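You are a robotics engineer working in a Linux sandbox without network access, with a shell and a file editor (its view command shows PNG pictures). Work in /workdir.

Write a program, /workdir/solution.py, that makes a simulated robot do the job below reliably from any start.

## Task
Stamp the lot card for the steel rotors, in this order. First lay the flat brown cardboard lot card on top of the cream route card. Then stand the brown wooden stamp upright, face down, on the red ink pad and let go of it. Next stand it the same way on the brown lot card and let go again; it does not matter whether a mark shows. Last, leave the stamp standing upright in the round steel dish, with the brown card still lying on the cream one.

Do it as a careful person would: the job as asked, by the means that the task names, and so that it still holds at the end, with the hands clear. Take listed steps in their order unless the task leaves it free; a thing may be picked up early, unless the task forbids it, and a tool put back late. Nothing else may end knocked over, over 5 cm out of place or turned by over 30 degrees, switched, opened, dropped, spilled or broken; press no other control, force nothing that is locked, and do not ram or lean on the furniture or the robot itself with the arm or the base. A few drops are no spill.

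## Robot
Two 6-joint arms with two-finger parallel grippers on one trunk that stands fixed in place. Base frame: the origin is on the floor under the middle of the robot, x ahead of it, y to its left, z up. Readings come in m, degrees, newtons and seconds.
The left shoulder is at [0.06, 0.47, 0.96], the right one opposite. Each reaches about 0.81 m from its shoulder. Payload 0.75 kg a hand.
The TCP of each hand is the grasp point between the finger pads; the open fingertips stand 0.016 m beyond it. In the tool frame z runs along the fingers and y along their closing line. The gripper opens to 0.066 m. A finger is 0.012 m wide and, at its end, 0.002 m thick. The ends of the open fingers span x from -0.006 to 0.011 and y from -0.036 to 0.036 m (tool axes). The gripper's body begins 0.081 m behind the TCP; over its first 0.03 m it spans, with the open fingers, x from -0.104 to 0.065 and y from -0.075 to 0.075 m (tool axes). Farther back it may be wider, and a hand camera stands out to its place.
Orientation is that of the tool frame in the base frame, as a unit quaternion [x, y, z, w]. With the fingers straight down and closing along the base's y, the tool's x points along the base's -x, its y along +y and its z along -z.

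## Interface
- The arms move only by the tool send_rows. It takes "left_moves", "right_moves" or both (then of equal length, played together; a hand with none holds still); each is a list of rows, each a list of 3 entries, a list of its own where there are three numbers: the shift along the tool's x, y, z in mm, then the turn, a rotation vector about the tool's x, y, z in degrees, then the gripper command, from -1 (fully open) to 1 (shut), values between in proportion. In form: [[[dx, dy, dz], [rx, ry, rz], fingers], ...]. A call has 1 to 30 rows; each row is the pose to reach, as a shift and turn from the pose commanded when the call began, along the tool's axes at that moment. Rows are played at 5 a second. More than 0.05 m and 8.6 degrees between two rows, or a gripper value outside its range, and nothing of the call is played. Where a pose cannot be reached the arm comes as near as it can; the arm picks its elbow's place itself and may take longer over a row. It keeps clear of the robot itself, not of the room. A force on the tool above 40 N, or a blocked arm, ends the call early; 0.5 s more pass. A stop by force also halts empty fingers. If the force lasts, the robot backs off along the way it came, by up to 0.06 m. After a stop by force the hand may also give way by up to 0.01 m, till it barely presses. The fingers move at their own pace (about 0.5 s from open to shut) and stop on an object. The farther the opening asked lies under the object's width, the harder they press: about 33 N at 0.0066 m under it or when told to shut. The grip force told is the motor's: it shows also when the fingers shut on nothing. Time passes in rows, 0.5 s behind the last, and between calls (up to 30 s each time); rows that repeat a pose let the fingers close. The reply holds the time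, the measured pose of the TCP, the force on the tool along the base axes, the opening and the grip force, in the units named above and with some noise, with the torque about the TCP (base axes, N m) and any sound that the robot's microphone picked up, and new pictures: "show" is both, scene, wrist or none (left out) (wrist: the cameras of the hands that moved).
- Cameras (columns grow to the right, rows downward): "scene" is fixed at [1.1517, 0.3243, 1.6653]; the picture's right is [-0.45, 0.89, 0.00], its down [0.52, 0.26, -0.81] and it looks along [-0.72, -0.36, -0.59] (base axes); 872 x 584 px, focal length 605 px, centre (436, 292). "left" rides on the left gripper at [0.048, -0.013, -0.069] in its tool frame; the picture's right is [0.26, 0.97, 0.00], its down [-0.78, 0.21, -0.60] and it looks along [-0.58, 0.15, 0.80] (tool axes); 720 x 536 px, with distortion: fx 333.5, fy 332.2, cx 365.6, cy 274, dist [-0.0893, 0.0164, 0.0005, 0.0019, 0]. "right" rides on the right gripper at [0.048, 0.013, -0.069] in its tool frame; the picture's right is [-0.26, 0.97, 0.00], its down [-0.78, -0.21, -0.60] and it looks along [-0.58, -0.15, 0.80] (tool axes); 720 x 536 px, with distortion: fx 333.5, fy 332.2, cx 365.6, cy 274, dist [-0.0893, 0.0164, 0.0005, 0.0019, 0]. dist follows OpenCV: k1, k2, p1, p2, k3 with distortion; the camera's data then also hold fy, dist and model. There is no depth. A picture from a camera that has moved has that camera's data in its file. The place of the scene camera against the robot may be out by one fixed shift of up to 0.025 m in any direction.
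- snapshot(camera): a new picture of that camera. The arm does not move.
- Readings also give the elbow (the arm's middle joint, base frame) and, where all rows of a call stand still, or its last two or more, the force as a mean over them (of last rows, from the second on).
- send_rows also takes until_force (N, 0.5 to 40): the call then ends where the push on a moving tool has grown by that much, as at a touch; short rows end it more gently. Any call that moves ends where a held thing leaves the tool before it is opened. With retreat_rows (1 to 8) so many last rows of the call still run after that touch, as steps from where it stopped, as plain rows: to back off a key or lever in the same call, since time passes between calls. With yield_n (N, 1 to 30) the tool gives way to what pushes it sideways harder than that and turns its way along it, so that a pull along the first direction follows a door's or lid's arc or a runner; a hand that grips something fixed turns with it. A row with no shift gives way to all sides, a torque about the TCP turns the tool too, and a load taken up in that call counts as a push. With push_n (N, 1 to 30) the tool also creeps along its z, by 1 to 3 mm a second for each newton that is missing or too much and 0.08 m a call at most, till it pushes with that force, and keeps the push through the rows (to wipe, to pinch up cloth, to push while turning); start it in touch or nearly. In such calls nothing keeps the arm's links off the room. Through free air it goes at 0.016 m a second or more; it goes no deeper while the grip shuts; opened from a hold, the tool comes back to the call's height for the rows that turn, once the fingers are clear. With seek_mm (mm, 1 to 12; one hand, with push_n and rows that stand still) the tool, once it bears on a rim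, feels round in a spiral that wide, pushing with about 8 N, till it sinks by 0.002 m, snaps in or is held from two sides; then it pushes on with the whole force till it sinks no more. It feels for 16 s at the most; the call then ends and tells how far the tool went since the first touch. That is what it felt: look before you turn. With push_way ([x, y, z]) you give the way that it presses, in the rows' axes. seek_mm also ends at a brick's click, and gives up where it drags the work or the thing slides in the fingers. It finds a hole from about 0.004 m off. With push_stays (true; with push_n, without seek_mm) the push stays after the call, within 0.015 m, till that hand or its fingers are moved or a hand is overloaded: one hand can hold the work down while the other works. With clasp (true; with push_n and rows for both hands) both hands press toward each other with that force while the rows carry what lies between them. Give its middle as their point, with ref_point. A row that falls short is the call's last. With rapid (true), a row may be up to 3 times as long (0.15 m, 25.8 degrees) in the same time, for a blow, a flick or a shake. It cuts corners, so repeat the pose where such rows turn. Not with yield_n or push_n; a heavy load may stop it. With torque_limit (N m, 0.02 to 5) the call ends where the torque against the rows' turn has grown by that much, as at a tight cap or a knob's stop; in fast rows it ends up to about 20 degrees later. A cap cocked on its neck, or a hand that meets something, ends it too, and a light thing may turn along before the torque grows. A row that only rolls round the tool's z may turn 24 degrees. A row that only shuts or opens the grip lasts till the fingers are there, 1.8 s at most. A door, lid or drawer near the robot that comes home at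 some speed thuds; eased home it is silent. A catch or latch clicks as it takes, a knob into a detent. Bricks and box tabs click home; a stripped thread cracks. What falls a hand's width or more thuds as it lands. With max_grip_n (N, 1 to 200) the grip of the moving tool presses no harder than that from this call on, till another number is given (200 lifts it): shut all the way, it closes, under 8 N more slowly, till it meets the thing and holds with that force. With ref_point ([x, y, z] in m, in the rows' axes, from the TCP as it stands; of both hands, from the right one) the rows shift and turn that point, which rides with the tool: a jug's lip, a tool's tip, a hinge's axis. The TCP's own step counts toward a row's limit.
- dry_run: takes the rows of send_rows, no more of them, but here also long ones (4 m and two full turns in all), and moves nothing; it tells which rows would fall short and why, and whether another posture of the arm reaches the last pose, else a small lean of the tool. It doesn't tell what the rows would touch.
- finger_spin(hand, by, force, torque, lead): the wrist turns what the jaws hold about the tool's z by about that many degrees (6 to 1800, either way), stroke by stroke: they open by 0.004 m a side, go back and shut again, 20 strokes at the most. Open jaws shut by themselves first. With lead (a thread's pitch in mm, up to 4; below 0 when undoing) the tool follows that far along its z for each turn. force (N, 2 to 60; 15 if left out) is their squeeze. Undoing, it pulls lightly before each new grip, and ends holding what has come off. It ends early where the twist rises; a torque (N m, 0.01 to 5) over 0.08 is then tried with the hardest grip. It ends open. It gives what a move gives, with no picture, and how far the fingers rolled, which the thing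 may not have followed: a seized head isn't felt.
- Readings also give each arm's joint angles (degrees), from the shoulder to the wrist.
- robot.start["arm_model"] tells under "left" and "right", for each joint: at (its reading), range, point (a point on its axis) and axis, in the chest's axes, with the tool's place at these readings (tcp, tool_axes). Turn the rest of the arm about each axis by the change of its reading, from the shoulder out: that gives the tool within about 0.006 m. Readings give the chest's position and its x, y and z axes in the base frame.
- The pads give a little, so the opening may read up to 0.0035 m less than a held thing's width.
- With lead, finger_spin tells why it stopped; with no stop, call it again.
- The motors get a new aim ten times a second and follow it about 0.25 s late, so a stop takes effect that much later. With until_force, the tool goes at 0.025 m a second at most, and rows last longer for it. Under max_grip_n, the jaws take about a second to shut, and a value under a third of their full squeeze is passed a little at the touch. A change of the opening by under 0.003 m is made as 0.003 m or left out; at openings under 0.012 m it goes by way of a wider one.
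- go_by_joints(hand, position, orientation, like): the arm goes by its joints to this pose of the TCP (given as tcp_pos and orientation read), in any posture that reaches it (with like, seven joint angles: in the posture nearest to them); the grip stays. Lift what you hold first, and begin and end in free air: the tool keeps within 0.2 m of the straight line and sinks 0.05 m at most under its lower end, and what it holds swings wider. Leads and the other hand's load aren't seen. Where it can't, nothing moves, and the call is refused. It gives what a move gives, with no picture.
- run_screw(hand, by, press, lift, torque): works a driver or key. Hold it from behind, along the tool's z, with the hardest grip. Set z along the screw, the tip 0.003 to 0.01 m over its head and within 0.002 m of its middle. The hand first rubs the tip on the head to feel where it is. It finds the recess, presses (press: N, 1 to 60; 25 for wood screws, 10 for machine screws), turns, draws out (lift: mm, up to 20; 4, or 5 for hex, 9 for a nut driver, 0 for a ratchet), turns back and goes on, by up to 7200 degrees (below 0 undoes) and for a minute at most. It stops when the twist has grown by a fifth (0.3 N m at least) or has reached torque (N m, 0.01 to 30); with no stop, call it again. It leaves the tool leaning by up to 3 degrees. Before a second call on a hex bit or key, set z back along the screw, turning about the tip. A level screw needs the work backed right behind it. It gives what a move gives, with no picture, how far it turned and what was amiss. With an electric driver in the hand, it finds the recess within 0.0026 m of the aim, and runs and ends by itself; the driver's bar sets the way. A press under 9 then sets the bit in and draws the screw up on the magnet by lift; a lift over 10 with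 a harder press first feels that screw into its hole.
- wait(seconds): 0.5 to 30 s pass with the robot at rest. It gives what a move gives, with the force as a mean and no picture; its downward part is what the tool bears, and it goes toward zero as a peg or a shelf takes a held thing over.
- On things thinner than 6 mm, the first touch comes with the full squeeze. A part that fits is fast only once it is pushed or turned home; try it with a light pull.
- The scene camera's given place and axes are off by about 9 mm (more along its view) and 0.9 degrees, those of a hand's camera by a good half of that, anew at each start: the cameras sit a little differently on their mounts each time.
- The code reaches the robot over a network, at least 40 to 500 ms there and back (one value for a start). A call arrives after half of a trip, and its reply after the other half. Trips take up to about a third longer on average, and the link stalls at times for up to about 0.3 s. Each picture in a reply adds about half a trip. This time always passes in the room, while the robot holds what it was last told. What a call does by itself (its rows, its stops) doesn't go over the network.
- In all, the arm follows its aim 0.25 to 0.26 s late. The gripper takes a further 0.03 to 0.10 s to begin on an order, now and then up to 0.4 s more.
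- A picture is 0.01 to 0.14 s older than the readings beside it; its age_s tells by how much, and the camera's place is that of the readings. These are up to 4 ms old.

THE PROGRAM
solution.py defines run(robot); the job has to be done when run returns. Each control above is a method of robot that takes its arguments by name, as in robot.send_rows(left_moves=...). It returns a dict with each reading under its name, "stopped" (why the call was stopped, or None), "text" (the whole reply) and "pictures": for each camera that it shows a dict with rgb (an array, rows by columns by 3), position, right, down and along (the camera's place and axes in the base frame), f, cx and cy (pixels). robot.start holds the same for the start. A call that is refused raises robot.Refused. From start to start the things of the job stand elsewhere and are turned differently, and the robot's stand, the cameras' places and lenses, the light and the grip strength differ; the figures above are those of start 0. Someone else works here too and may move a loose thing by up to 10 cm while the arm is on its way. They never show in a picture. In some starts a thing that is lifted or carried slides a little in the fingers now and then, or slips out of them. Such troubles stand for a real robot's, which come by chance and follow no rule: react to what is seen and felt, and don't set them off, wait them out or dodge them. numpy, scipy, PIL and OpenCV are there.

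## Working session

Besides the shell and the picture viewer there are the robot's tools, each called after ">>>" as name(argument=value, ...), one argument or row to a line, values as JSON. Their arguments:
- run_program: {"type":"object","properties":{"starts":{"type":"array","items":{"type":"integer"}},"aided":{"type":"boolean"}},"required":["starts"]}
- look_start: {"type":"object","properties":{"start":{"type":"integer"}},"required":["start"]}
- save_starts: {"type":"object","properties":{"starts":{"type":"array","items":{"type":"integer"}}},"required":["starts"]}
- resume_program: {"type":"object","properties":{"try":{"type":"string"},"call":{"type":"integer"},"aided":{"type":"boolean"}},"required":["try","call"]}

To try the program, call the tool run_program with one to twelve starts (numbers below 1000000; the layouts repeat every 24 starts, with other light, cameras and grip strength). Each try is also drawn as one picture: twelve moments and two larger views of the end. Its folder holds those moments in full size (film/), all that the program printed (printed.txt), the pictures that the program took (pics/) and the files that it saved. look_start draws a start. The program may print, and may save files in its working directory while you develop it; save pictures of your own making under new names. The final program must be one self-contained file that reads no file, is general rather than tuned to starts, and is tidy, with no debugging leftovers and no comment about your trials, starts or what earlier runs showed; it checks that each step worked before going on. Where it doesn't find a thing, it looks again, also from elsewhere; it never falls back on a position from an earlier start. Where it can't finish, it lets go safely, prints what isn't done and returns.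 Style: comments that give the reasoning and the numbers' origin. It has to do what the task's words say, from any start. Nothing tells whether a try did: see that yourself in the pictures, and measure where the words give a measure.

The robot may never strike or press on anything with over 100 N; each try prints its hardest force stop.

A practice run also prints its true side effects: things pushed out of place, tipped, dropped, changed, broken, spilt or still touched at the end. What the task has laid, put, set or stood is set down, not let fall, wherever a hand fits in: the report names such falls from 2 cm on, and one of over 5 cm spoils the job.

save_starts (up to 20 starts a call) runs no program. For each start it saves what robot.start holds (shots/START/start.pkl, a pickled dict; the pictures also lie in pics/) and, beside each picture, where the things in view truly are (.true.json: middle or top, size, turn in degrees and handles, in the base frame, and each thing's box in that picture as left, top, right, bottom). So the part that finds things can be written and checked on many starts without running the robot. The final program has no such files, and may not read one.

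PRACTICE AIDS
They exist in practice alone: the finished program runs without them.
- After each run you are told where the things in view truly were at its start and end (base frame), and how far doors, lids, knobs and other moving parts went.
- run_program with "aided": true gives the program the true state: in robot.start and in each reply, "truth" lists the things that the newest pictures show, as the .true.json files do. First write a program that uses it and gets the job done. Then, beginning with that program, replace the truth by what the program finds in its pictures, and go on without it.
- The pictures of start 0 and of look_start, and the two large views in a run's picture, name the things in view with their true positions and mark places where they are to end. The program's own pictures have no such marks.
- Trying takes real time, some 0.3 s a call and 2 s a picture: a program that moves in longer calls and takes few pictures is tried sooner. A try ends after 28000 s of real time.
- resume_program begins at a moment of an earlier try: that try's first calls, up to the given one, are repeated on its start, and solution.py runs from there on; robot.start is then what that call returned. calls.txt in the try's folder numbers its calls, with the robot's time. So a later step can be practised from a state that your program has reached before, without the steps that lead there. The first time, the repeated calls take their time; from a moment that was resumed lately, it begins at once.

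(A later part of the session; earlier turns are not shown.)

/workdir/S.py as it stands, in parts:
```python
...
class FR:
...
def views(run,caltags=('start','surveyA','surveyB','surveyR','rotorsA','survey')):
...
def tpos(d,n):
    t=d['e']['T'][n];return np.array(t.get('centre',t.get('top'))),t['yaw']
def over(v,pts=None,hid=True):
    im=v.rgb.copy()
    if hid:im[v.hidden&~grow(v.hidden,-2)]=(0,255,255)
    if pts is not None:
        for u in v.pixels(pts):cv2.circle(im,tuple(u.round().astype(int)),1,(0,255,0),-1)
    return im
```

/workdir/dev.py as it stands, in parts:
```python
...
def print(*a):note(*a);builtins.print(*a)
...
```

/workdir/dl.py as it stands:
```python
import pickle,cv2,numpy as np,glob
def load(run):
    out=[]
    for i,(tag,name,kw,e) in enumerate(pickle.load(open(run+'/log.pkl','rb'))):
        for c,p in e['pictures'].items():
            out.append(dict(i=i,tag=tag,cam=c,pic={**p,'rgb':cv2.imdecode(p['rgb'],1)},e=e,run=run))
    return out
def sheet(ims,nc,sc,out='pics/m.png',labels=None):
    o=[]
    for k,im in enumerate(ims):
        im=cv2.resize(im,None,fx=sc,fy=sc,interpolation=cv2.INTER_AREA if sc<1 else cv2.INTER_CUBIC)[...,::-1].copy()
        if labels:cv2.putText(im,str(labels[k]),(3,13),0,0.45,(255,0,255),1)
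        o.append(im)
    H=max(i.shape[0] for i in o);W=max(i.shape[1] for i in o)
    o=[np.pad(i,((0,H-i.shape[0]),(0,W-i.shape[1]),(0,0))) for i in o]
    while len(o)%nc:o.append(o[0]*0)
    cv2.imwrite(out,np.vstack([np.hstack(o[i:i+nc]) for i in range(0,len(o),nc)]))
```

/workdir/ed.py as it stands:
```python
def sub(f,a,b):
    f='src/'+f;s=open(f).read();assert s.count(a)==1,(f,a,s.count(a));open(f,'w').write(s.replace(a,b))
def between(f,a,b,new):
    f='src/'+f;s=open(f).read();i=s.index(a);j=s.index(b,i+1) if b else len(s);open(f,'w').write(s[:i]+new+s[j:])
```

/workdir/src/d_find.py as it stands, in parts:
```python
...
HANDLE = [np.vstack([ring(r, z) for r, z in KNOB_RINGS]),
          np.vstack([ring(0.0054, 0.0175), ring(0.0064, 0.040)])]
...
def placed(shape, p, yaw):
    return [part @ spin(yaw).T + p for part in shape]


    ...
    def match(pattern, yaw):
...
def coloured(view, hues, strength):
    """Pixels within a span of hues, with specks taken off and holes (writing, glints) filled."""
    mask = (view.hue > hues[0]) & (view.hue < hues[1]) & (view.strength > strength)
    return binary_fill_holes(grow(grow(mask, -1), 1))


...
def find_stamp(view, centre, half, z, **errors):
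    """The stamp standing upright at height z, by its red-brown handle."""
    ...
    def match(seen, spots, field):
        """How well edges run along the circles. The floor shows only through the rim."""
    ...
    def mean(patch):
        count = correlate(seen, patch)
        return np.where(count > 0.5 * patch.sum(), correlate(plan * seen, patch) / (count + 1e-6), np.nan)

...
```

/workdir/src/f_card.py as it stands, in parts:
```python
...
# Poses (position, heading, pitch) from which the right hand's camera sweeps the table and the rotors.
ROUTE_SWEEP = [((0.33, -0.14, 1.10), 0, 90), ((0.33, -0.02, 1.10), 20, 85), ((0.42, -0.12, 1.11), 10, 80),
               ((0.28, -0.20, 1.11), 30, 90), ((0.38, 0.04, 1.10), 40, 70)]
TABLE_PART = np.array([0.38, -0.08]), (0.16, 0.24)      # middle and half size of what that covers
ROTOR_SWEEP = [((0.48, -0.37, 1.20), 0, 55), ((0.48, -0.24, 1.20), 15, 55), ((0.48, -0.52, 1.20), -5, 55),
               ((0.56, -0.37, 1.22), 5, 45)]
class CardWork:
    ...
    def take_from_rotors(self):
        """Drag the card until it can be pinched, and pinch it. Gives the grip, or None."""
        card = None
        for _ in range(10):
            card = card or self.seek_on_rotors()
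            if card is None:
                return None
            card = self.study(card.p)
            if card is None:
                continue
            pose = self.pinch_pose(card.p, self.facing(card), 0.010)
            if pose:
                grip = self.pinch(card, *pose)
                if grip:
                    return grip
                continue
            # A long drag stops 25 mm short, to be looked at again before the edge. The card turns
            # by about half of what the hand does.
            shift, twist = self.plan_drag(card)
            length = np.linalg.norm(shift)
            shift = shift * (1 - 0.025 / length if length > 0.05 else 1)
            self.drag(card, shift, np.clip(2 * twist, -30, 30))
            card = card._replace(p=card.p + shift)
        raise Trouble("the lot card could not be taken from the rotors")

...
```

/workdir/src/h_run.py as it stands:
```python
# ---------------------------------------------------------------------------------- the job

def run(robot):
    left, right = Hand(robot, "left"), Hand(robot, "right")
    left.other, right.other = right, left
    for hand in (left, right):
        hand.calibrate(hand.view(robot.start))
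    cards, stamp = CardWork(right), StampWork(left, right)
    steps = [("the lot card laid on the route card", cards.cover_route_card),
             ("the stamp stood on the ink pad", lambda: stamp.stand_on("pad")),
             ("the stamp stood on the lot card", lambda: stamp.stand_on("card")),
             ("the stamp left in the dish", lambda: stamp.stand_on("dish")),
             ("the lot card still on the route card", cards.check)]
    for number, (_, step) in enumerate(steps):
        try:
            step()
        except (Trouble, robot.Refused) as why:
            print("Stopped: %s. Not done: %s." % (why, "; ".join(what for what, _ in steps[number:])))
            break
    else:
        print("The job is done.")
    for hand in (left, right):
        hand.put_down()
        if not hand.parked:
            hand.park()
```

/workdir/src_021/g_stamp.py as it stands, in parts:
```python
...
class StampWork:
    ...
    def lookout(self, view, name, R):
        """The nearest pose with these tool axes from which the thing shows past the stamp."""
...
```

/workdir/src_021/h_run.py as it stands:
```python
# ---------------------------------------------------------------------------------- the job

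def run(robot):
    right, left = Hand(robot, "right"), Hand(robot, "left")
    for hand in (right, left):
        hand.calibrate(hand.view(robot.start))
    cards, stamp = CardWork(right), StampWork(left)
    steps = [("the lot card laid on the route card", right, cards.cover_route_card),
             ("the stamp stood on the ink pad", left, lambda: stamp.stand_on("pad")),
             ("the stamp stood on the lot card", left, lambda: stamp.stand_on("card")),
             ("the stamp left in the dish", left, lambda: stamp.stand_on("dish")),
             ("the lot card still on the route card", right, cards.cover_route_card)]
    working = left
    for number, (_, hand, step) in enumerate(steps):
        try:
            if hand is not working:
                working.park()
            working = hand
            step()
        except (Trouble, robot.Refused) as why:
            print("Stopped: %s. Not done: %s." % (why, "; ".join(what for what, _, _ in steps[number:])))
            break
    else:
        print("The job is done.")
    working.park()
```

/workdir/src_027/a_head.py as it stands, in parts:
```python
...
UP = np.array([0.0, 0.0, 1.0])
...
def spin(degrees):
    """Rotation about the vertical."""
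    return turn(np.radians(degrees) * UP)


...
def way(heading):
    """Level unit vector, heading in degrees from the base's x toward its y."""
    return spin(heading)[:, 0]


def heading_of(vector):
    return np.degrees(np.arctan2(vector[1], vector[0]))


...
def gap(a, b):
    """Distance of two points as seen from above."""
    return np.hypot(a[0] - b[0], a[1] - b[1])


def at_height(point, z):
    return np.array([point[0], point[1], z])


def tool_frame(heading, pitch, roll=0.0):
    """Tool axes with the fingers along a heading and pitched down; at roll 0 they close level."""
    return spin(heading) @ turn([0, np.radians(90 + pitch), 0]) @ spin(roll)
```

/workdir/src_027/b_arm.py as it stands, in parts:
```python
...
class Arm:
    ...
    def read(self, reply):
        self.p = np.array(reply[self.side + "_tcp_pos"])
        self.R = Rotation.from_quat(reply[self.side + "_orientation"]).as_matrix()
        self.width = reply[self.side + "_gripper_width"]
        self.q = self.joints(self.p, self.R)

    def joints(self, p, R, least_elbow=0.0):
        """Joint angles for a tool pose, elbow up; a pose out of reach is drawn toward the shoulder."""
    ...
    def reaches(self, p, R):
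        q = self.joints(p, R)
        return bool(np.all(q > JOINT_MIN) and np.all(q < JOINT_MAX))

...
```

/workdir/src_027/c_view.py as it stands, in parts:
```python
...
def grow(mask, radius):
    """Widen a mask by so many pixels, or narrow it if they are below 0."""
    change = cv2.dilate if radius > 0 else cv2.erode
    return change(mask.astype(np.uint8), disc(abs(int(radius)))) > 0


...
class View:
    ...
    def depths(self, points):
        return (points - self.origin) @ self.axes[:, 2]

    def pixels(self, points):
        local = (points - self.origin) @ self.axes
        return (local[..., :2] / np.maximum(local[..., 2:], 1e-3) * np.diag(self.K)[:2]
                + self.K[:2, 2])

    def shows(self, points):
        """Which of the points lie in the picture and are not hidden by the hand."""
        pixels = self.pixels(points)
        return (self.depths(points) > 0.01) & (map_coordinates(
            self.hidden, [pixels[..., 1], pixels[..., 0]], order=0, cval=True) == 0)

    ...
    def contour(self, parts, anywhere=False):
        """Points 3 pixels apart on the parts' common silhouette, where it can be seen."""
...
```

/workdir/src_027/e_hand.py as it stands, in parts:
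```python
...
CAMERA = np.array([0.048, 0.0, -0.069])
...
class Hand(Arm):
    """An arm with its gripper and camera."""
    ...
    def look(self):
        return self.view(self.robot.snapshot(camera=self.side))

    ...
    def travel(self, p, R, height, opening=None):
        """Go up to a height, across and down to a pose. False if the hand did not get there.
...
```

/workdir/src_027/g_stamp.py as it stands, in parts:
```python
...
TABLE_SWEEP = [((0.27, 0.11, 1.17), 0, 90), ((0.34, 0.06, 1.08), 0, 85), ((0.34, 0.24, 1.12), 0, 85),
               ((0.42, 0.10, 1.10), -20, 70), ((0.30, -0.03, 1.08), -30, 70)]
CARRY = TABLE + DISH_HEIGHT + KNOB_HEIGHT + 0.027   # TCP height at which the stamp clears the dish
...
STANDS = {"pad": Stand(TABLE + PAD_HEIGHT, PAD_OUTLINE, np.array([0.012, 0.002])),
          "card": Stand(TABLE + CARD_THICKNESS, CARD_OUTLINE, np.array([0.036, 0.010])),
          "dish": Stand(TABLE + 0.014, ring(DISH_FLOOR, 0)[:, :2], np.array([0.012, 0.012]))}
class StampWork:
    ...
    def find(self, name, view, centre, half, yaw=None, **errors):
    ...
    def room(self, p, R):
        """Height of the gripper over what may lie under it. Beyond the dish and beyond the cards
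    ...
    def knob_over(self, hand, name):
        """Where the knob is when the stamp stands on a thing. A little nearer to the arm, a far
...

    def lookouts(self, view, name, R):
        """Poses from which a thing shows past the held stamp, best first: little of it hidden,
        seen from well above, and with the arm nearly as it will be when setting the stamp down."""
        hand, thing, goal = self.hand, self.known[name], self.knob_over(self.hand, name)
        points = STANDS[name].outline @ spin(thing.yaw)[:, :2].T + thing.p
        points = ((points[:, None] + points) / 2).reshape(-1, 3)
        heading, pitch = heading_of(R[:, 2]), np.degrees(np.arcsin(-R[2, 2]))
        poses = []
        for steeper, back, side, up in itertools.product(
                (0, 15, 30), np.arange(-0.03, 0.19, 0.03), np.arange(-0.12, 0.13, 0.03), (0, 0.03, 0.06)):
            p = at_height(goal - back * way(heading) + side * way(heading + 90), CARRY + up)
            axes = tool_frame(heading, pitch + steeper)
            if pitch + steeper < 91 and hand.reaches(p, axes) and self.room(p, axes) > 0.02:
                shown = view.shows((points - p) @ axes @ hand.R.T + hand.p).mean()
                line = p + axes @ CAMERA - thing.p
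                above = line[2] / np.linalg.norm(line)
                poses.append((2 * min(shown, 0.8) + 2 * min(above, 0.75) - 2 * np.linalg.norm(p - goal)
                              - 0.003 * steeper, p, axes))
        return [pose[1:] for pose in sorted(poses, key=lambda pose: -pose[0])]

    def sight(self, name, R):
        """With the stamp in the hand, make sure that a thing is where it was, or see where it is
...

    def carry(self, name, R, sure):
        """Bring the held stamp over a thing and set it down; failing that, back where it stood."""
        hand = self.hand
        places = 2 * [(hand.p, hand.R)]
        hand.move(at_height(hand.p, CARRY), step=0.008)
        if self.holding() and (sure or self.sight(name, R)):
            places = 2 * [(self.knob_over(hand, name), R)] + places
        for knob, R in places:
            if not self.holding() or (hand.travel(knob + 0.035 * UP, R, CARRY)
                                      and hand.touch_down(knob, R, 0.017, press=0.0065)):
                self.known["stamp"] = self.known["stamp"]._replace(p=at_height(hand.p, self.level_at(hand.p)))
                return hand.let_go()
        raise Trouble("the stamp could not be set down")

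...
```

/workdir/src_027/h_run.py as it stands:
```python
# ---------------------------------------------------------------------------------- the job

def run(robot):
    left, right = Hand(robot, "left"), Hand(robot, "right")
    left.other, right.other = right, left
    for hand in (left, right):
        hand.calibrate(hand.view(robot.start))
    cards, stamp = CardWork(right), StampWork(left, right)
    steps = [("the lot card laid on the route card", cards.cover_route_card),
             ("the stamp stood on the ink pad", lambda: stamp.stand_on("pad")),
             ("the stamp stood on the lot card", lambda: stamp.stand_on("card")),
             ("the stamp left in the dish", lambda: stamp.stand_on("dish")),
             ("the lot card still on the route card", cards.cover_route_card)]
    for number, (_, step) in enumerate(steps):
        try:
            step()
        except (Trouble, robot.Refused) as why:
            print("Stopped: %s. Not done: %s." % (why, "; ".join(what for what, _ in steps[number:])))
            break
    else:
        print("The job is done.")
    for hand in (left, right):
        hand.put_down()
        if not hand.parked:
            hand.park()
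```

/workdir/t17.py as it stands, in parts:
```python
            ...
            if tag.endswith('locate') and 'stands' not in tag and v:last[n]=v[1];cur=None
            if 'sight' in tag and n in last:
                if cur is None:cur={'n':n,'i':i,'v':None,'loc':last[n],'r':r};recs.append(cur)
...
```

```bash
cd /workdir; cat > /tmp/p3.py <<'EOF'
from ed import *
between('g_stamp.py',"    def lookouts(self, view, name, R):","    def carry(self",
'''    def lookout(self, name, R):
        """The best pose from which a thing shows past the held stamp: little of it hidden, seen
        from well above, and with the arm nearly as it will be when setting the stamp down."""
        hand, thing, goal = self.hand, self.known[name], self.knob_over(self.hand, name)
        points = STANDS[name].outline @ spin(thing.yaw)[:, :2].T + thing.p
        points = ((points[:, None] + points) / 2).reshape(-1, 3)
        heading, pitch = heading_of(R[:, 2]), np.degrees(np.arcsin(-R[2, 2]))
        view, best = hand.look(), (-np.inf, None)
        for steeper, back, side, up in itertools.product(
                (0, 15, 30), np.arange(-0.03, 0.19, 0.03), np.arange(-0.12, 0.13, 0.03), (0, 0.03, 0.06)):
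            p = at_height(goal - back * way(heading) + side * way(heading + 90), CARRY + up)
            axes = tool_frame(heading, pitch + steeper)
            if pitch + steeper < 91 and hand.reaches(p, axes) and self.room(p, axes) > 0.02:
                shown = view.shows((points - p) @ axes @ hand.R.T + hand.p).mean()
                line = p + axes @ CAMERA - thing.p
                above = line[2] / np.linalg.norm(line)
                merit = min(shown, 0.8) + min(above, 0.75) - np.linalg.norm(p - goal) - 0.0015 * steeper
                best = max(best, (merit, (p, axes)), key=lambda choice: choice[0])
        return best[1]

    def unmoved(self, name, R):
        """With the stamp in the hand, see whether a thing is still where it was. Such a look is
        good to 20 mm, but too much is hidden in it to tell where a thing has gone."""
        thing, pose = self.known[name], self.lookout(name, R)
        if pose is None or not self.hand.travel(*pose, CARRY):
            return False
        view = self.hand.look()
        fits = [self.find(name, view, thing.p, 0.04, thing.yaw), self.find(name, view, thing.p, 0.14)]
        found = max(filter(None, fits), key=lambda f: f.score, default=None)
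        return found is not None and gap(found.p, thing.p) < 0.023

''')
sub('g_stamp.py',"self.sight(name, R)","self.unmoved(name, R)")
EOF
python /tmp/p3.py; sed -i "s/'sight' in tag/('sight' in tag or 'unmoved' in tag)/" t17.py; ./mk.sh e14.py; python -c "import solution"
```

```text
(no output)
```

>>> run_program(
  starts=[100,504,605,712],
  aided=true,
)

```text
start 100: the program ran to its end; ended at 411 s after 226 calls; force stops 0; side effects: none; picture: runs/032_start100/film.png
truly, at the start (base frame, m): lot card middle [0.709, -0.404, 1.02], turned -90.0 degrees; route card middle [0.4, -0.135, 0.8], turned -84.0 degrees; inspection stamp middle [0.34, 0.07, 0.835], turned 129.0 degrees; ink pad middle [0.498, -0.02, 0.807], turned -95.0 degrees; dish top [0.444, 0.201, 0.814], turned 10.0 degrees; shipping box middle [0.4, 0.38, 0.855], turned -90.0 degrees; scored bush middle [0.325, -0.532, 0.814], turned -90.0 degrees; bronze bush middle [0.353, -0.552, 0.814], turned -90.0 degrees; large rotor middle [0.582, -0.672, 0.997], turned -85.0 degrees; bronze bush middle [0.42, -0.602, 0.814], turned -90.0 degrees; large rotor middle [0.586, -0.589, 0.997], turned -72.0 degrees; large rotor middle [0.582, -0.672, 0.953], turned -81.0 degrees; right parts cupboard door middle [0.329, 0.818, 0.92], turned to 0.0 degrees (shut 0.0, open 105.0); open carton middle [0.41, -0.472, 0.861], turned -90.0 degrees; large rotor middle [0.587, -0.589, 0.953], turned -56.0 degrees; large rotor middle [0.579, -0.506, 0.997], turned -82.0 degrees
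truly, at the end (base frame, m): lot card middle [0.4, -0.135, 0.802], turned -46.0 degrees; route card middle [0.401, -0.132, 0.8], turned -83.0 degrees; inspection stamp middle [0.441, 0.19, 0.849], turned -148.0 degrees; ink pad middle [0.499, -0.022, 0.807], turned -95.0 degrees; dish top [0.444, 0.201, 0.814], turned 10.0 degrees; large rotor middle [0.579, -0.506, 0.997], turned -82.0 degrees; large rotor middle [0.587, -0.424, 0.997], turned -60.0 degrees; large rotor middle [0.572, -0.342, 0.997], turned -57.0 degrees; open carton middle [0.41, -0.472, 0.861], turned -90.0 degrees; shipping box middle [0.4, 0.38, 0.855], turned -90.0 degrees; large rotor middle [0.58, -0.506, 0.953], turned -72.0 degrees; bronze bush middle [0.359, -0.452, 0.814], turned -90.0 degrees; large rotor middle [0.587, -0.423, 0.953], turned -89.0 degrees; large rotor middle [0.586, -0.589, 0.997], turned -72.0 degrees; large rotor middle [0.572, -0.341, 0.953], turned -86.0 degrees; scored bush middle [0.325, -0.532, 0.814], turned -90.0 degrees
truly, parts that move: right parts cupboard door turns from 0 (shut) to 105 (open) degrees: 0 at the start, 0 to 0 on the way, 0 at the end
lot off [-0.0393  0.0605  0.    ]
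route off [0.041 0.073 0.   ]
stamp off [ 0.0403 -0.0056  0.    ]
margin 25
card off [-0.032 -0.051  0.   ]
margin -90
margin 32
dish off [ 0.057  -0.0088  0.    ]
margin 53
The job is done.

start 504: the program ran to its end; ended at 432 s after 270 calls; force stops 0; side effects: none; picture: runs/032_start504/film.png
truly, at the start (base frame, m): lot card middle [0.709, -0.404, 1.02], turned -90.0 degrees; route card middle [0.4, -0.135, 0.8], turned -84.0 degrees; inspection stamp middle [0.324, 0.05, 0.835], turned -155.0 degrees; ink pad middle [0.489, 0.005, 0.807], turned -115.0 degrees; dish top [0.42, 0.2, 0.814], turned -1.0 degrees; shipping box middle [0.4, 0.38, 0.855], turned -90.0 degrees; scored bush middle [0.325, -0.532, 0.814], turned -90.0 degrees; bronze bush middle [0.353, -0.552, 0.814], turned -90.0 degrees; large rotor middle [0.582, -0.672, 0.997], turned -85.0 degrees; bronze bush middle [0.42, -0.602, 0.814], turned -90.0 degrees; right parts cupboard door middle [0.329, 0.818, 0.92], turned to 0.0 degrees (shut 0.0, open 105.0); large rotor middle [0.586, -0.589, 0.997], turned -72.0 degrees; large rotor middle [0.582, -0.672, 0.953], turned -81.0 degrees; open carton middle [0.41, -0.472, 0.861], turned -90.0 degrees
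truly, at the end (base frame, m): lot card middle [0.396, -0.141, 0.802], turned -53.0 degrees; route card middle [0.403, -0.134, 0.8], turned -84.0 degrees; inspection stamp middle [0.435, 0.211, 0.849], turned -89.0 degrees; ink pad middle [0.491, 0.003, 0.807], turned -115.0 degrees; dish top [0.42, 0.2, 0.814], turned -1.0 degrees; large rotor middle [0.579, -0.506, 0.997], turned -82.0 degrees; large rotor middle [0.587, -0.424, 0.997], turned -60.0 degrees; large rotor middle [0.572, -0.341, 0.997], turned -57.0 degrees; open carton middle [0.41, -0.472, 0.861], turned -90.0 degrees; shipping box middle [0.4, 0.38, 0.855], turned -90.0 degrees; large rotor middle [0.58, -0.506, 0.953], turned -72.0 degrees; bronze bush middle [0.359, -0.452, 0.814], turned -90.0 degrees; large rotor middle [0.586, -0.589, 0.997], turned -72.0 degrees; large rotor middle [0.587, -0.423, 0.953], turned -88.0 degrees; scored bush middle [0.325, -0.532, 0.814], turned -90.0 degrees; large rotor middle [0.572, -0.341, 0.953], turned -86.0 degrees
truly, parts that move: right parts cupboard door turns from 0 (shut) to 105 (open) degrees: 0 at the start, 0 to 0 on the way, 0 at the end
lot off [-0.0153 -0.0896  0.    ]
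route off [-0.0486  0.0078  0.    ]
stamp off [0.0467 0.0746 0.    ]
pad off [-0.0665  0.03    0.    ]
margin -137
margin 18
card off [-0.0556  0.0267  0.    ]
margin 44
dish off [-0.0017 -0.0922  0.    ]
margin 47
The job is done.

start 605: the program ran to its end; ended at 459 s after 280 calls; force stops 0; side effects: none; picture: runs/032_start605/film.png
truly, at the start (base frame, m): lot card middle [0.709, -0.404, 1.02], turned -90.0 degrees; route card middle [0.4, -0.135, 0.8], turned -84.0 degrees; inspection stamp middle [0.309, 0.02, 0.835], turned 89.0 degrees; ink pad middle [0.427, 0.021, 0.807], turned -158.0 degrees; dish top [0.501, 0.16, 0.814], turned -90.0 degrees; shipping box middle [0.4, 0.38, 0.855], turned -90.0 degrees; scored bush middle [0.325, -0.532, 0.814], turned -90.0 degrees; bronze bush middle [0.353, -0.552, 0.814], turned -90.0 degrees; large rotor middle [0.582, -0.672, 0.997], turned -85.0 degrees; bronze bush middle [0.42, -0.602, 0.814], turned -90.0 degrees; large rotor middle [0.586, -0.589, 0.997], turned -72.0 degrees; large rotor middle [0.582, -0.672, 0.953], turned -81.0 degrees; right parts cupboard door middle [0.329, 0.818, 0.92], turned to 0.0 degrees (shut 0.0, open 105.0); open carton middle [0.41, -0.472, 0.861], turned -90.0 degrees; large rotor middle [0.587, -0.589, 0.953], turned -56.0 degrees; large rotor middle [0.579, -0.506, 0.997], turned -82.0 degrees
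truly, at the end (base frame, m): lot card middle [0.424, -0.133, 0.802], turned -44.0 degrees; route card middle [0.406, -0.133, 0.8], turned -84.0 degrees; inspection stamp middle [0.496, 0.182, 0.849], turned 132.0 degrees; ink pad middle [0.428, 0.022, 0.807], turned -158.0 degrees; dish top [0.501, 0.16, 0.814], turned -90.0 degrees; large rotor middle [0.579, -0.506, 0.997], turned -82.0 degrees; large rotor middle [0.587, -0.424, 0.997], turned -60.0 degrees; large rotor middle [0.572, -0.342, 0.997], turned -57.0 degrees; shipping box middle [0.4, 0.38, 0.855], turned -90.0 degrees; open carton middle [0.41, -0.472, 0.861], turned -90.0 degrees; large rotor middle [0.58, -0.506, 0.953], turned -72.0 degrees; bronze bush middle [0.359, -0.452, 0.814], turned -90.0 degrees; large rotor middle [0.587, -0.423, 0.953], turned -89.0 degrees; large rotor middle [0.572, -0.341, 0.953], turned -86.0 degrees; large rotor middle [0.586, -0.589, 0.997], turned -72.0 degrees; scored bush middle [0.325, -0.532, 0.814], turned -90.0 degrees
truly, parts that move: right parts cupboard door turns from 0 (shut) to 105 (open) degrees: 0 at the start, 0 to 0 on the way, 0 at the end
lot off [-0.058   0.0133  0.    ]
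route off [-0.0452  0.0015  0.    ]
stamp off [0.0268 0.0811 0.    ]
pad off [ 0.0498 -0.05    0.    ]
margin -70
margin 31
card off [0.071  0.0634 0.    ]
margin -76
margin 35
dish off [-0.0665  0.0459  0.    ]
margin -238
margin 42
The job is done.

start 712: the program ran to its end; ended at 482 s after 263 calls; force stops 0; side effects: none; picture: runs/032_start712/film.png
truly, at the start (base frame, m): lot card middle [0.709, -0.454, 1.02], turned -90.0 degrees; route card middle [0.4, -0.185, 0.8], turned -84.0 degrees; inspection stamp middle [0.383, -0.023, 0.835], turned 14.0 degrees; ink pad middle [0.493, -0.066, 0.807], turned -9.0 degrees; dish top [0.523, 0.125, 0.814], turned -89.0 degrees; shipping box middle [0.4, 0.33, 0.855], turned -90.0 degrees; bronze bush middle [0.353, -0.602, 0.814], turned -90.0 degrees; bronze bush middle [0.42, -0.652, 0.814], turned -90.0 degrees; large rotor middle [0.582, -0.722, 0.997], turned -85.0 degrees; open carton middle [0.41, -0.522, 0.861], turned -90.0 degrees; right parts cupboard door middle [0.329, 0.768, 0.92], turned to 0.0 degrees (shut 0.0, open 105.0); large rotor middle [0.586, -0.639, 0.997], turned -72.0 degrees; bronze bush middle [0.418, -0.552, 0.814], turned -90.0 degrees; large rotor middle [0.582, -0.722, 0.953], turned -81.0 degrees; large rotor middle [0.579, -0.556, 0.997], turned -82.0 degrees
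truly, at the end (base frame, m): lot card middle [0.408, -0.176, 0.802], turned -52.0 degrees; route card middle [0.414, -0.176, 0.8], turned -86.0 degrees; inspection stamp middle [0.525, 0.115, 0.849], turned 67.0 degrees; ink pad middle [0.494, -0.065, 0.807], turned -9.0 degrees; dish top [0.523, 0.125, 0.814], turned -89.0 degrees; large rotor middle [0.572, -0.392, 0.997], turned -57.0 degrees; large rotor middle [0.587, -0.474, 0.997], turned -60.0 degrees; large rotor middle [0.579, -0.556, 0.997], turned -82.0 degrees; open carton middle [0.41, -0.522, 0.861], turned -90.0 degrees; large rotor middle [0.572, -0.391, 0.953], turned -86.0 degrees; large rotor middle [0.587, -0.473, 0.953], turned -88.0 degrees; bronze bush middle [0.359, -0.502, 0.814], turned -90.0 degrees; bronze bush middle [0.368, -0.402, 0.814], turned -90.0 degrees; large rotor middle [0.58, -0.556, 0.953], turned -72.0 degrees; shipping box middle [0.4, 0.33, 0.855], turned -90.0 degrees; bronze bush middle [0.418, -0.452, 0.814], turned -90.0 degrees
truly, parts that move: right parts cupboard door turns from 0 (shut) to 105 (open) degrees: 0 at the start, 0 to 0 on the way, 0 at the end
lot off [-0.0691 -0.0516  0.    ]
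route off [0.0467 0.0326 0.    ]
stamp off [0.0463 0.0559 0.    ]
pad off [ 0.0337 -0.0827  0.    ]
margin 33
card off [ 0.0441 -0.0179  0.    ]
margin -68
margin 22
dish off [-0.0157  0.0705  0.    ]
margin -231
margin 52
The job is done.
```

```bash
cd /workdir; python chk.py 032 | cut -c1-150; grep -B22 "^margin 18" runs/032_start504/notes.txt | cut -c1-150;  grep -B22 "^margin 22" runs/032_start712/notes.txt | cut -c1-150
```

```text
032_start100 [-1. -3.] drags 3 pinches 1 drift [3, 5, 4, 1, 5, 5] fall [0, 0, 0, 1, 0] rotor 1  
    #179 test/carry/unmoved dish none true [ 
    #194 test/stands_on/locate dish none tru
032_start504 [-7. -7.] drags 3 pinches 1 drift [30, 5, 2, 6, 4, 14, 22] fall [1, 0, 0, 2, 0, 2] rotor 1  
    #77 test/tk/take inspe none true [0.324  
    #96 test/carry/unmoved ink p none true [ 
    #170 test/stands_on/locate lot c none tr 
    #229 test/stands_on/locate dish none tru
032_start605 [18.  0.] drags 3 pinches 1 drift [29, 4, 3, 6, 2, 10, 16] fall [0, 0, 0, 1, 0, 1] rotor 0  
    #80 test/tk/take inspe none true [0.309  
    #85 test/locate inspe none true [0.309 0 
    #169 test/carry/unmoved lot c none true  
    #231 test/carry/unmoved dish none true [
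032_start712 [-6.  0.] drags 3 pinches 1 drift [18, 2, 2, 2, 4, 11, 19] fall [0, 0, 0, 1, 2, 1] rotor 0  
    #78 test/tk/take inspe none true [ 0.383 
    #96 test/carry/unmoved ink p none true [ 
    #96 test/carry/unmoved ink p none true [ 
    #111 test/stands_on/locate ink p none tr 
    #213 test/carry/unmoved dish none true [
 #110 test/stands_on/locate inspe 0.95 err(-2 -14) dyaw -23 lean(1.7 2.3) rise 5 true [0.33  0.049 0.835] -156.0 0
 #110 test/stands_on/locate ink p 0.97 err(6 -18) dyaw 2 lean(-0.6 -1.0) rise -3 true [0.489 0.005 0.807] -115.0 0
margin -137
 cand left pad -22.5 [(-58, 75, 25), (-51, 75, 39)]
 cand right pad -21.0 [(62, 70, 25), (53, 70, 39)]
 #112 test/locate ink p 0.98 err(9 -17) dyaw 1 lean(0.3 -0.5) rise -1 true [0.489 0.005 0.807] -115.0 0
 #114 test/locate ink p 0.99 err(5 -17) dyaw 0 lean(0.7 -0.4) rise -2 true [0.489 0.005 0.807] -115.0 0
 #116 test/locate inspe 0.97 err(-2 -14) dyaw -21 lean(1.8 2.4) rise 5 true [0.33  0.049 0.835] -156.0 0
 plan left pad -18.0 [(-58, 60, 25), (-48, 60, 39)]
 #118 test/tk/take inspe 0.96 err(-1 -16) dyaw -21 lean(1.8 1.4) rise -1 true [0.33  0.049 0.835] -156.0 0
 #120 test/tk/take inspe 0.97 err(-4 -14) dyaw -19 lean(1.1 1.2) rise -5 true [0.33  0.049 0.835] -156.0 0
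 #122 test/tk/take inspe 0.94 err(-5 -12) dyaw -24 lean(0.4 0.2) rise -6 true [0.33  0.049 0.835] -156.0 0
 #124 fingers 0.0 0.0226
  SHIFT 125 inspection stamp [0.331 0.049 0.836] [0.331 0.05  0.902] -156.0 2
  SHIFT 126 inspection stamp [0.331 0.05  0.902] [ 0.5   -0.002  0.883] -145.0 1
  SHIFT 127 inspection stamp [ 0.5   -0.002  0.883] [ 0.501 -0.002  0.862] -145.0 1
  SHIFT 130 inspection stamp [ 0.501 -0.002  0.858] [ 0.501 -0.002  0.854] -145.0 1
  SHIFT 131 inspection stamp [ 0.501 -0.002  0.854] [ 0.501 -0.002  0.85 ] -145.0 1
 #134 touch 0.8736 off [ 2. -2.  2.] z 0.8725
 #135 fingers 0.066 0.0661
 #139 test/stands_on/locate inspe 0.96 err(3 -14) dyaw -35 lean(2.3 2.3) rise 3 true [ 0.502 -0.003  0.849] -145.0 0
 #139 test/stands_on/locate ink p 0.98 err(-0 -14) dyaw 0 lean(-0.3 -0.6) rise -2 true [0.49  0.004 0.807] -115.0 0
margin 18
 #165 touch 0.8649 off [ 2.  0. -1.] z 0.8637
 #166 fingers 0.066 0.066
 #170 test/stands_on/locate inspe 0.93 err(-5 4) dyaw -2 lean(-2.8 2.4) rise 0 true [ 0.495 -0.066  0.849] 1.0 0
 #170 test/stands_on/locate lot c 0.51 err(-14 6) dyaw -36 lean(0.0 -0.1) rise 0 true [ 0.402 -0.177  0.802] -49.0 0
margin -68
 cand left card 12.5 [(-31, 30, 30), (-49, 30, 19)]
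 cand right card -22.5 [(43, 75, 39), (40, 75, 28)]
 #172 test/locate lot c 0.91 err(-1 8) dyaw -37 lean(-2.0 0.9) rise 0 true [ 0.402 -0.177  0.802] -49.0 0
 #174 test/locate inspe 0.95 err(-5 4) dyaw -0 lean(-2.7 2.3) rise 1 true [ 0.495 -0.066  0.849] 1.0 0
 plan right card -22.5 [(43, 75, 39), (46, 75, 28)]
 #176 test/tk/take inspe 0.97 err(-1 4) dyaw -5 lean(-3.3 1.2) rise -0 true [ 0.495 -0.066  0.849] 1.0 0
 #178 test/tk/take inspe 0.98 err(1 6) dyaw -2 lean(-2.6 0.2) rise -2 true [ 0.495 -0.066  0.849] 1.0 0
 #180 test/tk/take inspe 0.98 err(0 5) dyaw -6 lean(-2.1 -1.4) rise -3 true [ 0.495 -0.066  0.849] 1.0 0
 #182 fingers 0.0 0.0231
  SHIFT 183 inspection stamp [ 0.495 -0.066  0.849] [ 0.495 -0.064  0.898] 1.0 6
  SHIFT 184 inspection stamp [ 0.495 -0.064  0.898] [ 0.386 -0.14   0.865] 4.0 6
  SHIFT 185 inspection stamp [ 0.386 -0.14   0.865] [ 0.388 -0.137  0.849] 4.0 6
  SHIFT 187 inspection stamp [ 0.388 -0.136  0.846] [ 0.387 -0.136  0.842] 4.0 6
 #191 touch 0.8657 off [1. 4. 6.] z 0.8652
 #192 fingers 0.066 0.0658
 #196 test/stands_on/locate inspe 0.96 err(-5 6) dyaw -11 lean(-2.5 2.5) rise 2 true [ 0.391 -0.132  0.838] 3.0 0
 #196 test/stands_on/locate lot c 0.98 err(-6 4) dyaw -37 lean(0.1 -1.2) rise 2 true [ 0.405 -0.177  0.802] -50.0 0
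margin 22
```

```bash
cd /workdir; python - <<'EOF'
from S import *
import re
sc={}
for r in sorted(glob.glob('runs/02[1-8]*')+glob.glob('runs/03[12]*')):
    try:N=open(r+'/notes.txt').read().split('\n')
    except Exception:continue
    for l in N:
        m=re.match(r' #(\d+) (\S+) (inspe|ink p|dish|lot c|route) (\d\S+) err',l)
        if m:
            t=m[2].split('/');k=('stands' if 'stands_on' in t else t[-1] if t[-1]!='survey' else t[-2]+'S',m[3]);sc.setdefault(k,[]).append(float(m[4]))
for k,v in sorted(sc.items()):print(k,len(v),np.round(sorted(v)[:6],2),np.median(v))
R=Hand(FR,'right');L=Hand(FR,'left')
for h,P in((R,ROUTE_SWEEP+ROTOR_SWEEP),(L,TABLE_SWEEP)):
    for p,a,b in P:print(h.side,p,a,b,h.reaches(np.array(p),tool_frame(a,b)),h.joints(np.array(p),tool_frame(a,b)).round())
EOF
```

```text
('covered', 'lot c') 23 [0.97 0.97 0.97 0.97 0.97 0.97] 0.98
('drag', 'lot c') 105 [0.62 0.91 0.92 0.92 0.92 0.92] 0.97
('lay', 'route') 46 [0.53 0.58 0.58 0.58 0.59 0.6 ] 0.65
('locate', 'dish') 51 [0.75 0.79 0.79 0.8  0.82 0.84] 0.94
('locate', 'ink p') 46 [0.98 0.98 0.98 0.98 0.98 0.98] 0.98
('locate', 'inspe') 132 [0.69 0.69 0.71 0.73 0.75 0.8 ] 0.95
('locate', 'lot c') 41 [0.91 0.96 0.96 0.96 0.96 0.97] 0.97
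('pinch', 'lot c') 82 [0.5  0.51 0.59 0.6  0.64 0.66] 0.915
('seek_on_rotorsS', 'lot c') 45 [0.66 0.69 0.74 0.77 0.78 0.8 ] 0.96
('seek_on_table', 'lot c') 43 [0.97 0.97 0.97 0.97 0.97 0.97] 0.98
('seek_route_cardS', 'route') 38 [0.51 0.54 0.55 0.55 0.55 0.56] 0.595
('sight', 'dish') 64 [0.56 0.61 0.61 0.7  0.7  0.7 ] 0.825
('sight', 'ink p') 68 [0.58 0.58 0.61 0.61 0.73 0.73] 0.99
('sight', 'lot c') 73 [0.52 0.52 0.54 0.54 0.59 0.59] 0.81
('stands', 'dish') 34 [0.62 0.78 0.8  0.82 0.82 0.84] 0.93
('stands', 'ink p') 37 [0.87 0.93 0.95 0.95 0.95 0.96] 0.97
('stands', 'inspe') 112 [0.63 0.77 0.79 0.8  0.85 0.86] 0.95
('stands', 'lot c') 37 [0.51 0.75 0.9  0.94 0.95 0.95] 0.97
('study', 'lot c') 189 [0.8  0.86 0.87 0.88 0.88 0.89] 0.96
('sweepS', 'dish') 79 [0.68 0.69 0.77 0.78 0.78 0.79] 0.9
('sweepS', 'ink p') 75 [0.52 0.54 0.57 0.58 0.61 0.62] 0.96
('sweepS', 'inspe') 77 [0.5  0.51 0.52 0.52 0.52 0.53] 0.9
('sweepS', 'lot c') 75 [0.5  0.51 0.65 0.69 0.69 0.83] 0.97
('take', 'inspe') 343 [0.58 0.6  0.67 0.68 0.69 0.7 ] 0.96
('test', 'lot c') 22 [0.96 0.97 0.97 0.97 0.97 0.97] 0.98
('unmoved', 'dish') 5 [0.57 0.63 0.66 0.81 0.82] 0.66
('unmoved', 'ink p') 7 [0.57 0.57 0.81 0.97 0.97 0.98] 0.97
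('unmoved', 'lot c') 7 [0.6  0.6  0.86 0.86 0.96 0.96] 0.86
right (0.33, -0.14, 1.1) 0 90 True [ 51.  26.  52.  -0. 103.  51.]
right (0.33, -0.02, 1.1) 20 85 False [ 60.  56.   0.  -4. 120.  38.]
right (0.42, -0.12, 1.11) 10 80 False [ 47.  40.  28.  -6. 104.  35.]
right (0.28, -0.2, 1.11) 30 90 True [51. 10. 71. -0. 99. 21.]
right (0.38, 0.04, 1.1) 40 70 False [ 60.  59.   0.  -7. 102.  18.]
right (0.48, -0.37, 1.2) 0 55 True [ 18.   7.  63. -11.  76.  18.]
right (0.48, -0.24, 1.2) 15 55 True [ 33.  17.  51. -10.  78.  17.]
right (0.48, -0.52, 1.2) -5 55 True [-7.  5. 66.  1. 74. -2.]
right (0.56, -0.37, 1.22) 5 45 True [14. 17. 51. -7. 67.  9.]
left (0.27, 0.11, 1.17) 0 90 False [-60.  30.  30.   0. 119. -60.]
left (0.34, 0.06, 1.08) 0 85 False [-57.  41.  32.   4. 104. -56.]
left (0.34, 0.24, 1.12) 0 85 True [-41.  10.  68.   3.  97. -41.]
left (0.42, 0.1, 1.1) -20 70 True [-50.  32.  44.  10.  86. -29.]
left (0.3, -0.03, 1.08) -30 70 False [-69.  44.  29.  12.  91. -37.]
```

```bash
cd /workdir; cat > t18.py <<'EOF'
from S import *
import re,sys
ims=[];lab=[];todo=[]
for r in sorted(sum((glob.glob('runs/'+a+'*') for a in sys.argv[2:]),[])):
    try:N=open(r+'/notes.txt').read().split('\n')
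    except Exception:continue
    for l in N:
        m=re.match(r' #(\d+) (\S+) inspe (\d\S+) err',l)
        if m and 'sweep' not in m[2] and float(m[3])<float(sys.argv[1]):todo.append((r,int(m[1]),m[2],m[3],l))
for t in todo:print(t[0],t[4][:120])
for r in sorted({t[0] for t in todo}):
    for d in views(r):
        for t in todo:
            if t[0]==r and t[1]==d['i'] and 'inspection stamp' in d['e']['T'] and len(ims)<12:
                v=d['v'];P,_=tpos(d,'inspection stamp');P=P-0.035*UP
                f=find_stamp(v,P,0.05,P[2]);im=over(v)
                mask = grow(grow(coloured(v, (9, 38), 0.2), -2), 2);im[mask&~grow(mask,-1)]=(255,255,0)
                if f:
                    for u in f.view.pixels(f.view.contour(placed(HANDLE,f.p,0))):cv2.circle(im,tuple(u.round().astype(int)),1,(0,255,0),-1)
                u=v.pixels(P+0.04*UP).astype(int);s=max(70,int(333*0.05/v.depths(P+0.04*UP)))
                im=cv2.copyMakeBorder(im,400,400,400,400,0)[u[1]+400-s:u[1]+400+s,u[0]+400-s:u[0]+400+s]
                ims.append(cv2.resize(im,(300,300)));lab.append('%s %d %s'%(r[5:],d['i'],t[3]))
sheet(ims,4,1,labels=lab)
EOF
python t18.py 0.8 024 025 026 028 032
```

```text
runs/024_start1022  #110 take inspe 0.74 err(15 11) dyaw -86 lean(0.7 -2.7) rise 1 true [0.525 0.055 0.849] 78.0 0
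runs/024_start1022  #146 take inspe 0.74 err(-1 14) dyaw -43 lean(1.2 -1.3) rise -3 true [ 0.395 -0.153  0.838] 50.0 0
runs/024_start600014  #106 take inspe 0.77 err(15 12) dyaw 89 lean(0.7 -2.4) rise 0 true [0.522 0.057 0.849] 76.0 0
runs/024_start600014  #137 take inspe 0.78 err(12 20) dyaw -40 lean(3.2 -0.5) rise -1 true [ 0.391 -0.16   0.838] 47.0 0
runs/025_start1022  #141 take inspe 0.75 err(-3 14) dyaw -61 lean(1.3 -1.2) rise -3 true [ 0.393 -0.148  0.838] 58.0 0
runs/025_start19  #138 take inspe 0.71 err(6 -3) dyaw -29 lean(1.9 0.2) rise -3 true [ 0.343 -0.148  0.838] 29.0 0
runs/026_start600014  #126 take inspe 0.73 err(14 11) dyaw 73 lean(0.9 -1.1) rise 0 true [0.522 0.069 0.849] 78.0 0
runs/026_start600014  #157 take inspe 0.74 err(9 17) dyaw -47 lean(3.0 -0.2) rise -2 true [ 0.397 -0.16   0.838] 50.0 0
runs/028_start19  #140 take inspe 0.72 err(6 -1) dyaw -21 lean(-0.1 1.0) rise -3 true [ 0.336 -0.159  0.838] 29.0 0
runs/028_start600014  #140 take inspe 0.75 err(16 28) dyaw -50 lean(4.4 0.1) rise 3 true [ 0.383 -0.146  0.838] 57.0 0
runs/028_start600014  #144 take inspe 0.76 err(-1 15) dyaw 89 lean(2.6 -2.1) rise -2 true [ 0.383 -0.146  0.838] 57.0 0
runs/028_start81019  #136 take inspe 0.79 err(10 -3) dyaw -32 lean(1.9 -4.2) rise 2 true [ 0.342 -0.173  0.838] 27.0 0
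runs/028_start81019  #138 take inspe 0.69 err(7 -6) dyaw -21 lean(2.1 -5.5) rise 1 true [ 0.342 -0.173  0.838] 27.0 0
runs/032_start504  #266 test/stands_on/locate inspe 0.77 err(1 -8) dyaw -89 lean(1.4 3.6) rise 4 true [0.435 0.211 0.849] -89.0 0
runs/032_start605  #164 test/tk/take inspe 0.77 err(-2 12) dyaw -69 lean(5.9 2.7) rise 4 true [0.441 0.023 0.849] 69.0 0
runs/032_start605  #197 test/tk/take inspe 0.79 err(-2 12) dyaw -70 lean(6.1 2.8) rise 4 true [0.444 0.025 0.849] 69.0 0
```

View /workdir/pics/m.png

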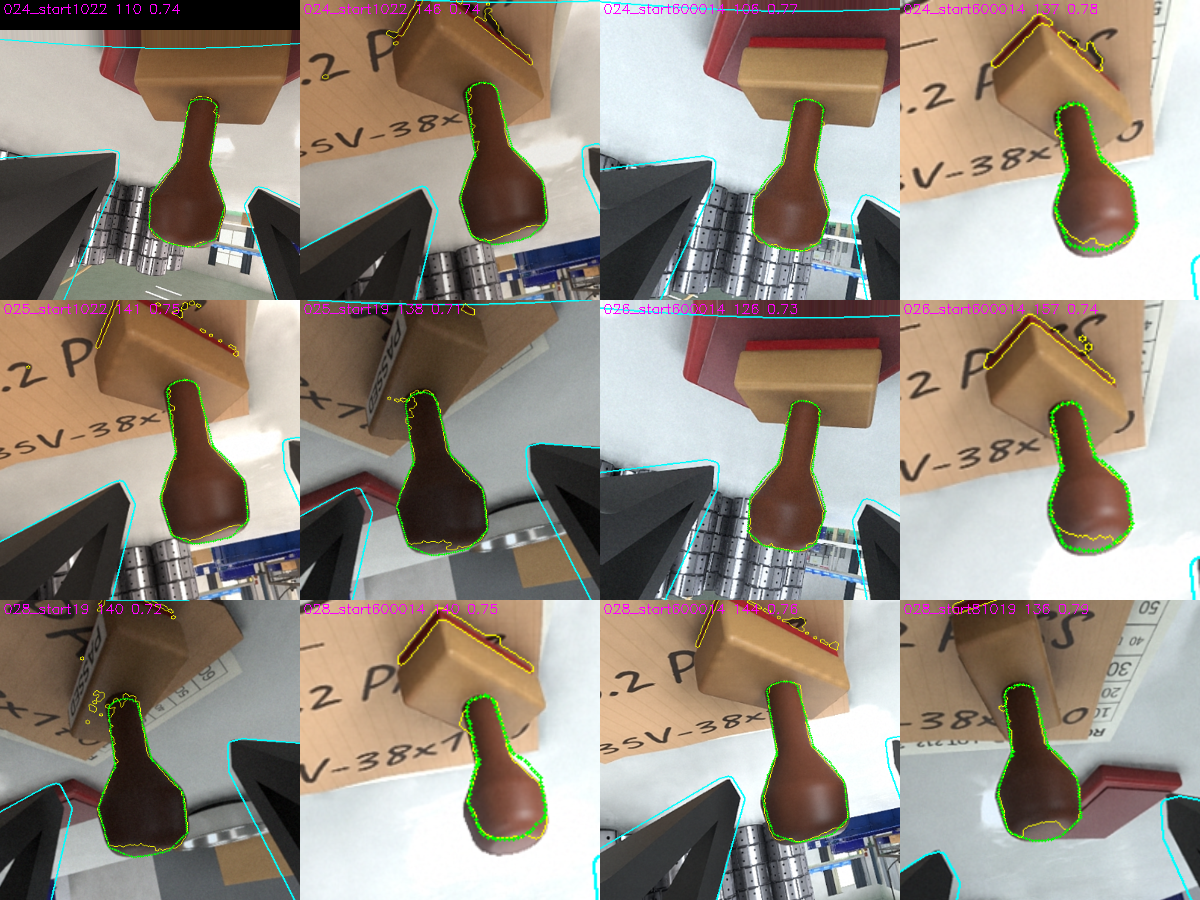

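```bash
cd /workdir; cat > /tmp/p4.py <<'EOF'
from ed import *
sub('f_card.py',"((0.33, -0.02, 1.10), 20, 85), ((0.42, -0.12, 1.11), 10, 80),","((0.33, -0.05, 1.10), 20, 75), ((0.42, -0.14, 1.11), 10, 78),")
sub('f_card.py',"((0.38, 0.04, 1.10), 40, 70)]","((0.38, 0.02, 1.10), 40, 60)]")
sub('f_card.py',"            if card is None:\n                continue\n            pose =","            if card is None or not len(self.rotors):\n                card = None\n                continue\n            pose =")
sub('h_run.py',"except (Trouble, robot.Refused) as why:","except Exception as why:    # also a refused call or a fit that breaks down")
EOF
python /tmp/p4.py; python - <<'EOF'
from S import *
R=Hand(FR,'right')
for p,a,b in ROUTE_SWEEP:print(R.reaches(np.array(p),tool_frame(a,b)),R.joints(np.array(p),tool_frame(a,b)).round())
EOF
./mk.sh; python -c "import solution"
```

```text
True [ 51.  26.  52.  -0. 103.  51.]
True [ 61.  34.  41. -10.  94.  40.]
True [45. 33. 39. -7. 98. 34.]
True [51. 10. 71. -0. 99. 21.]
False [ 60.  41.  32. -10.  78.  20.]
```

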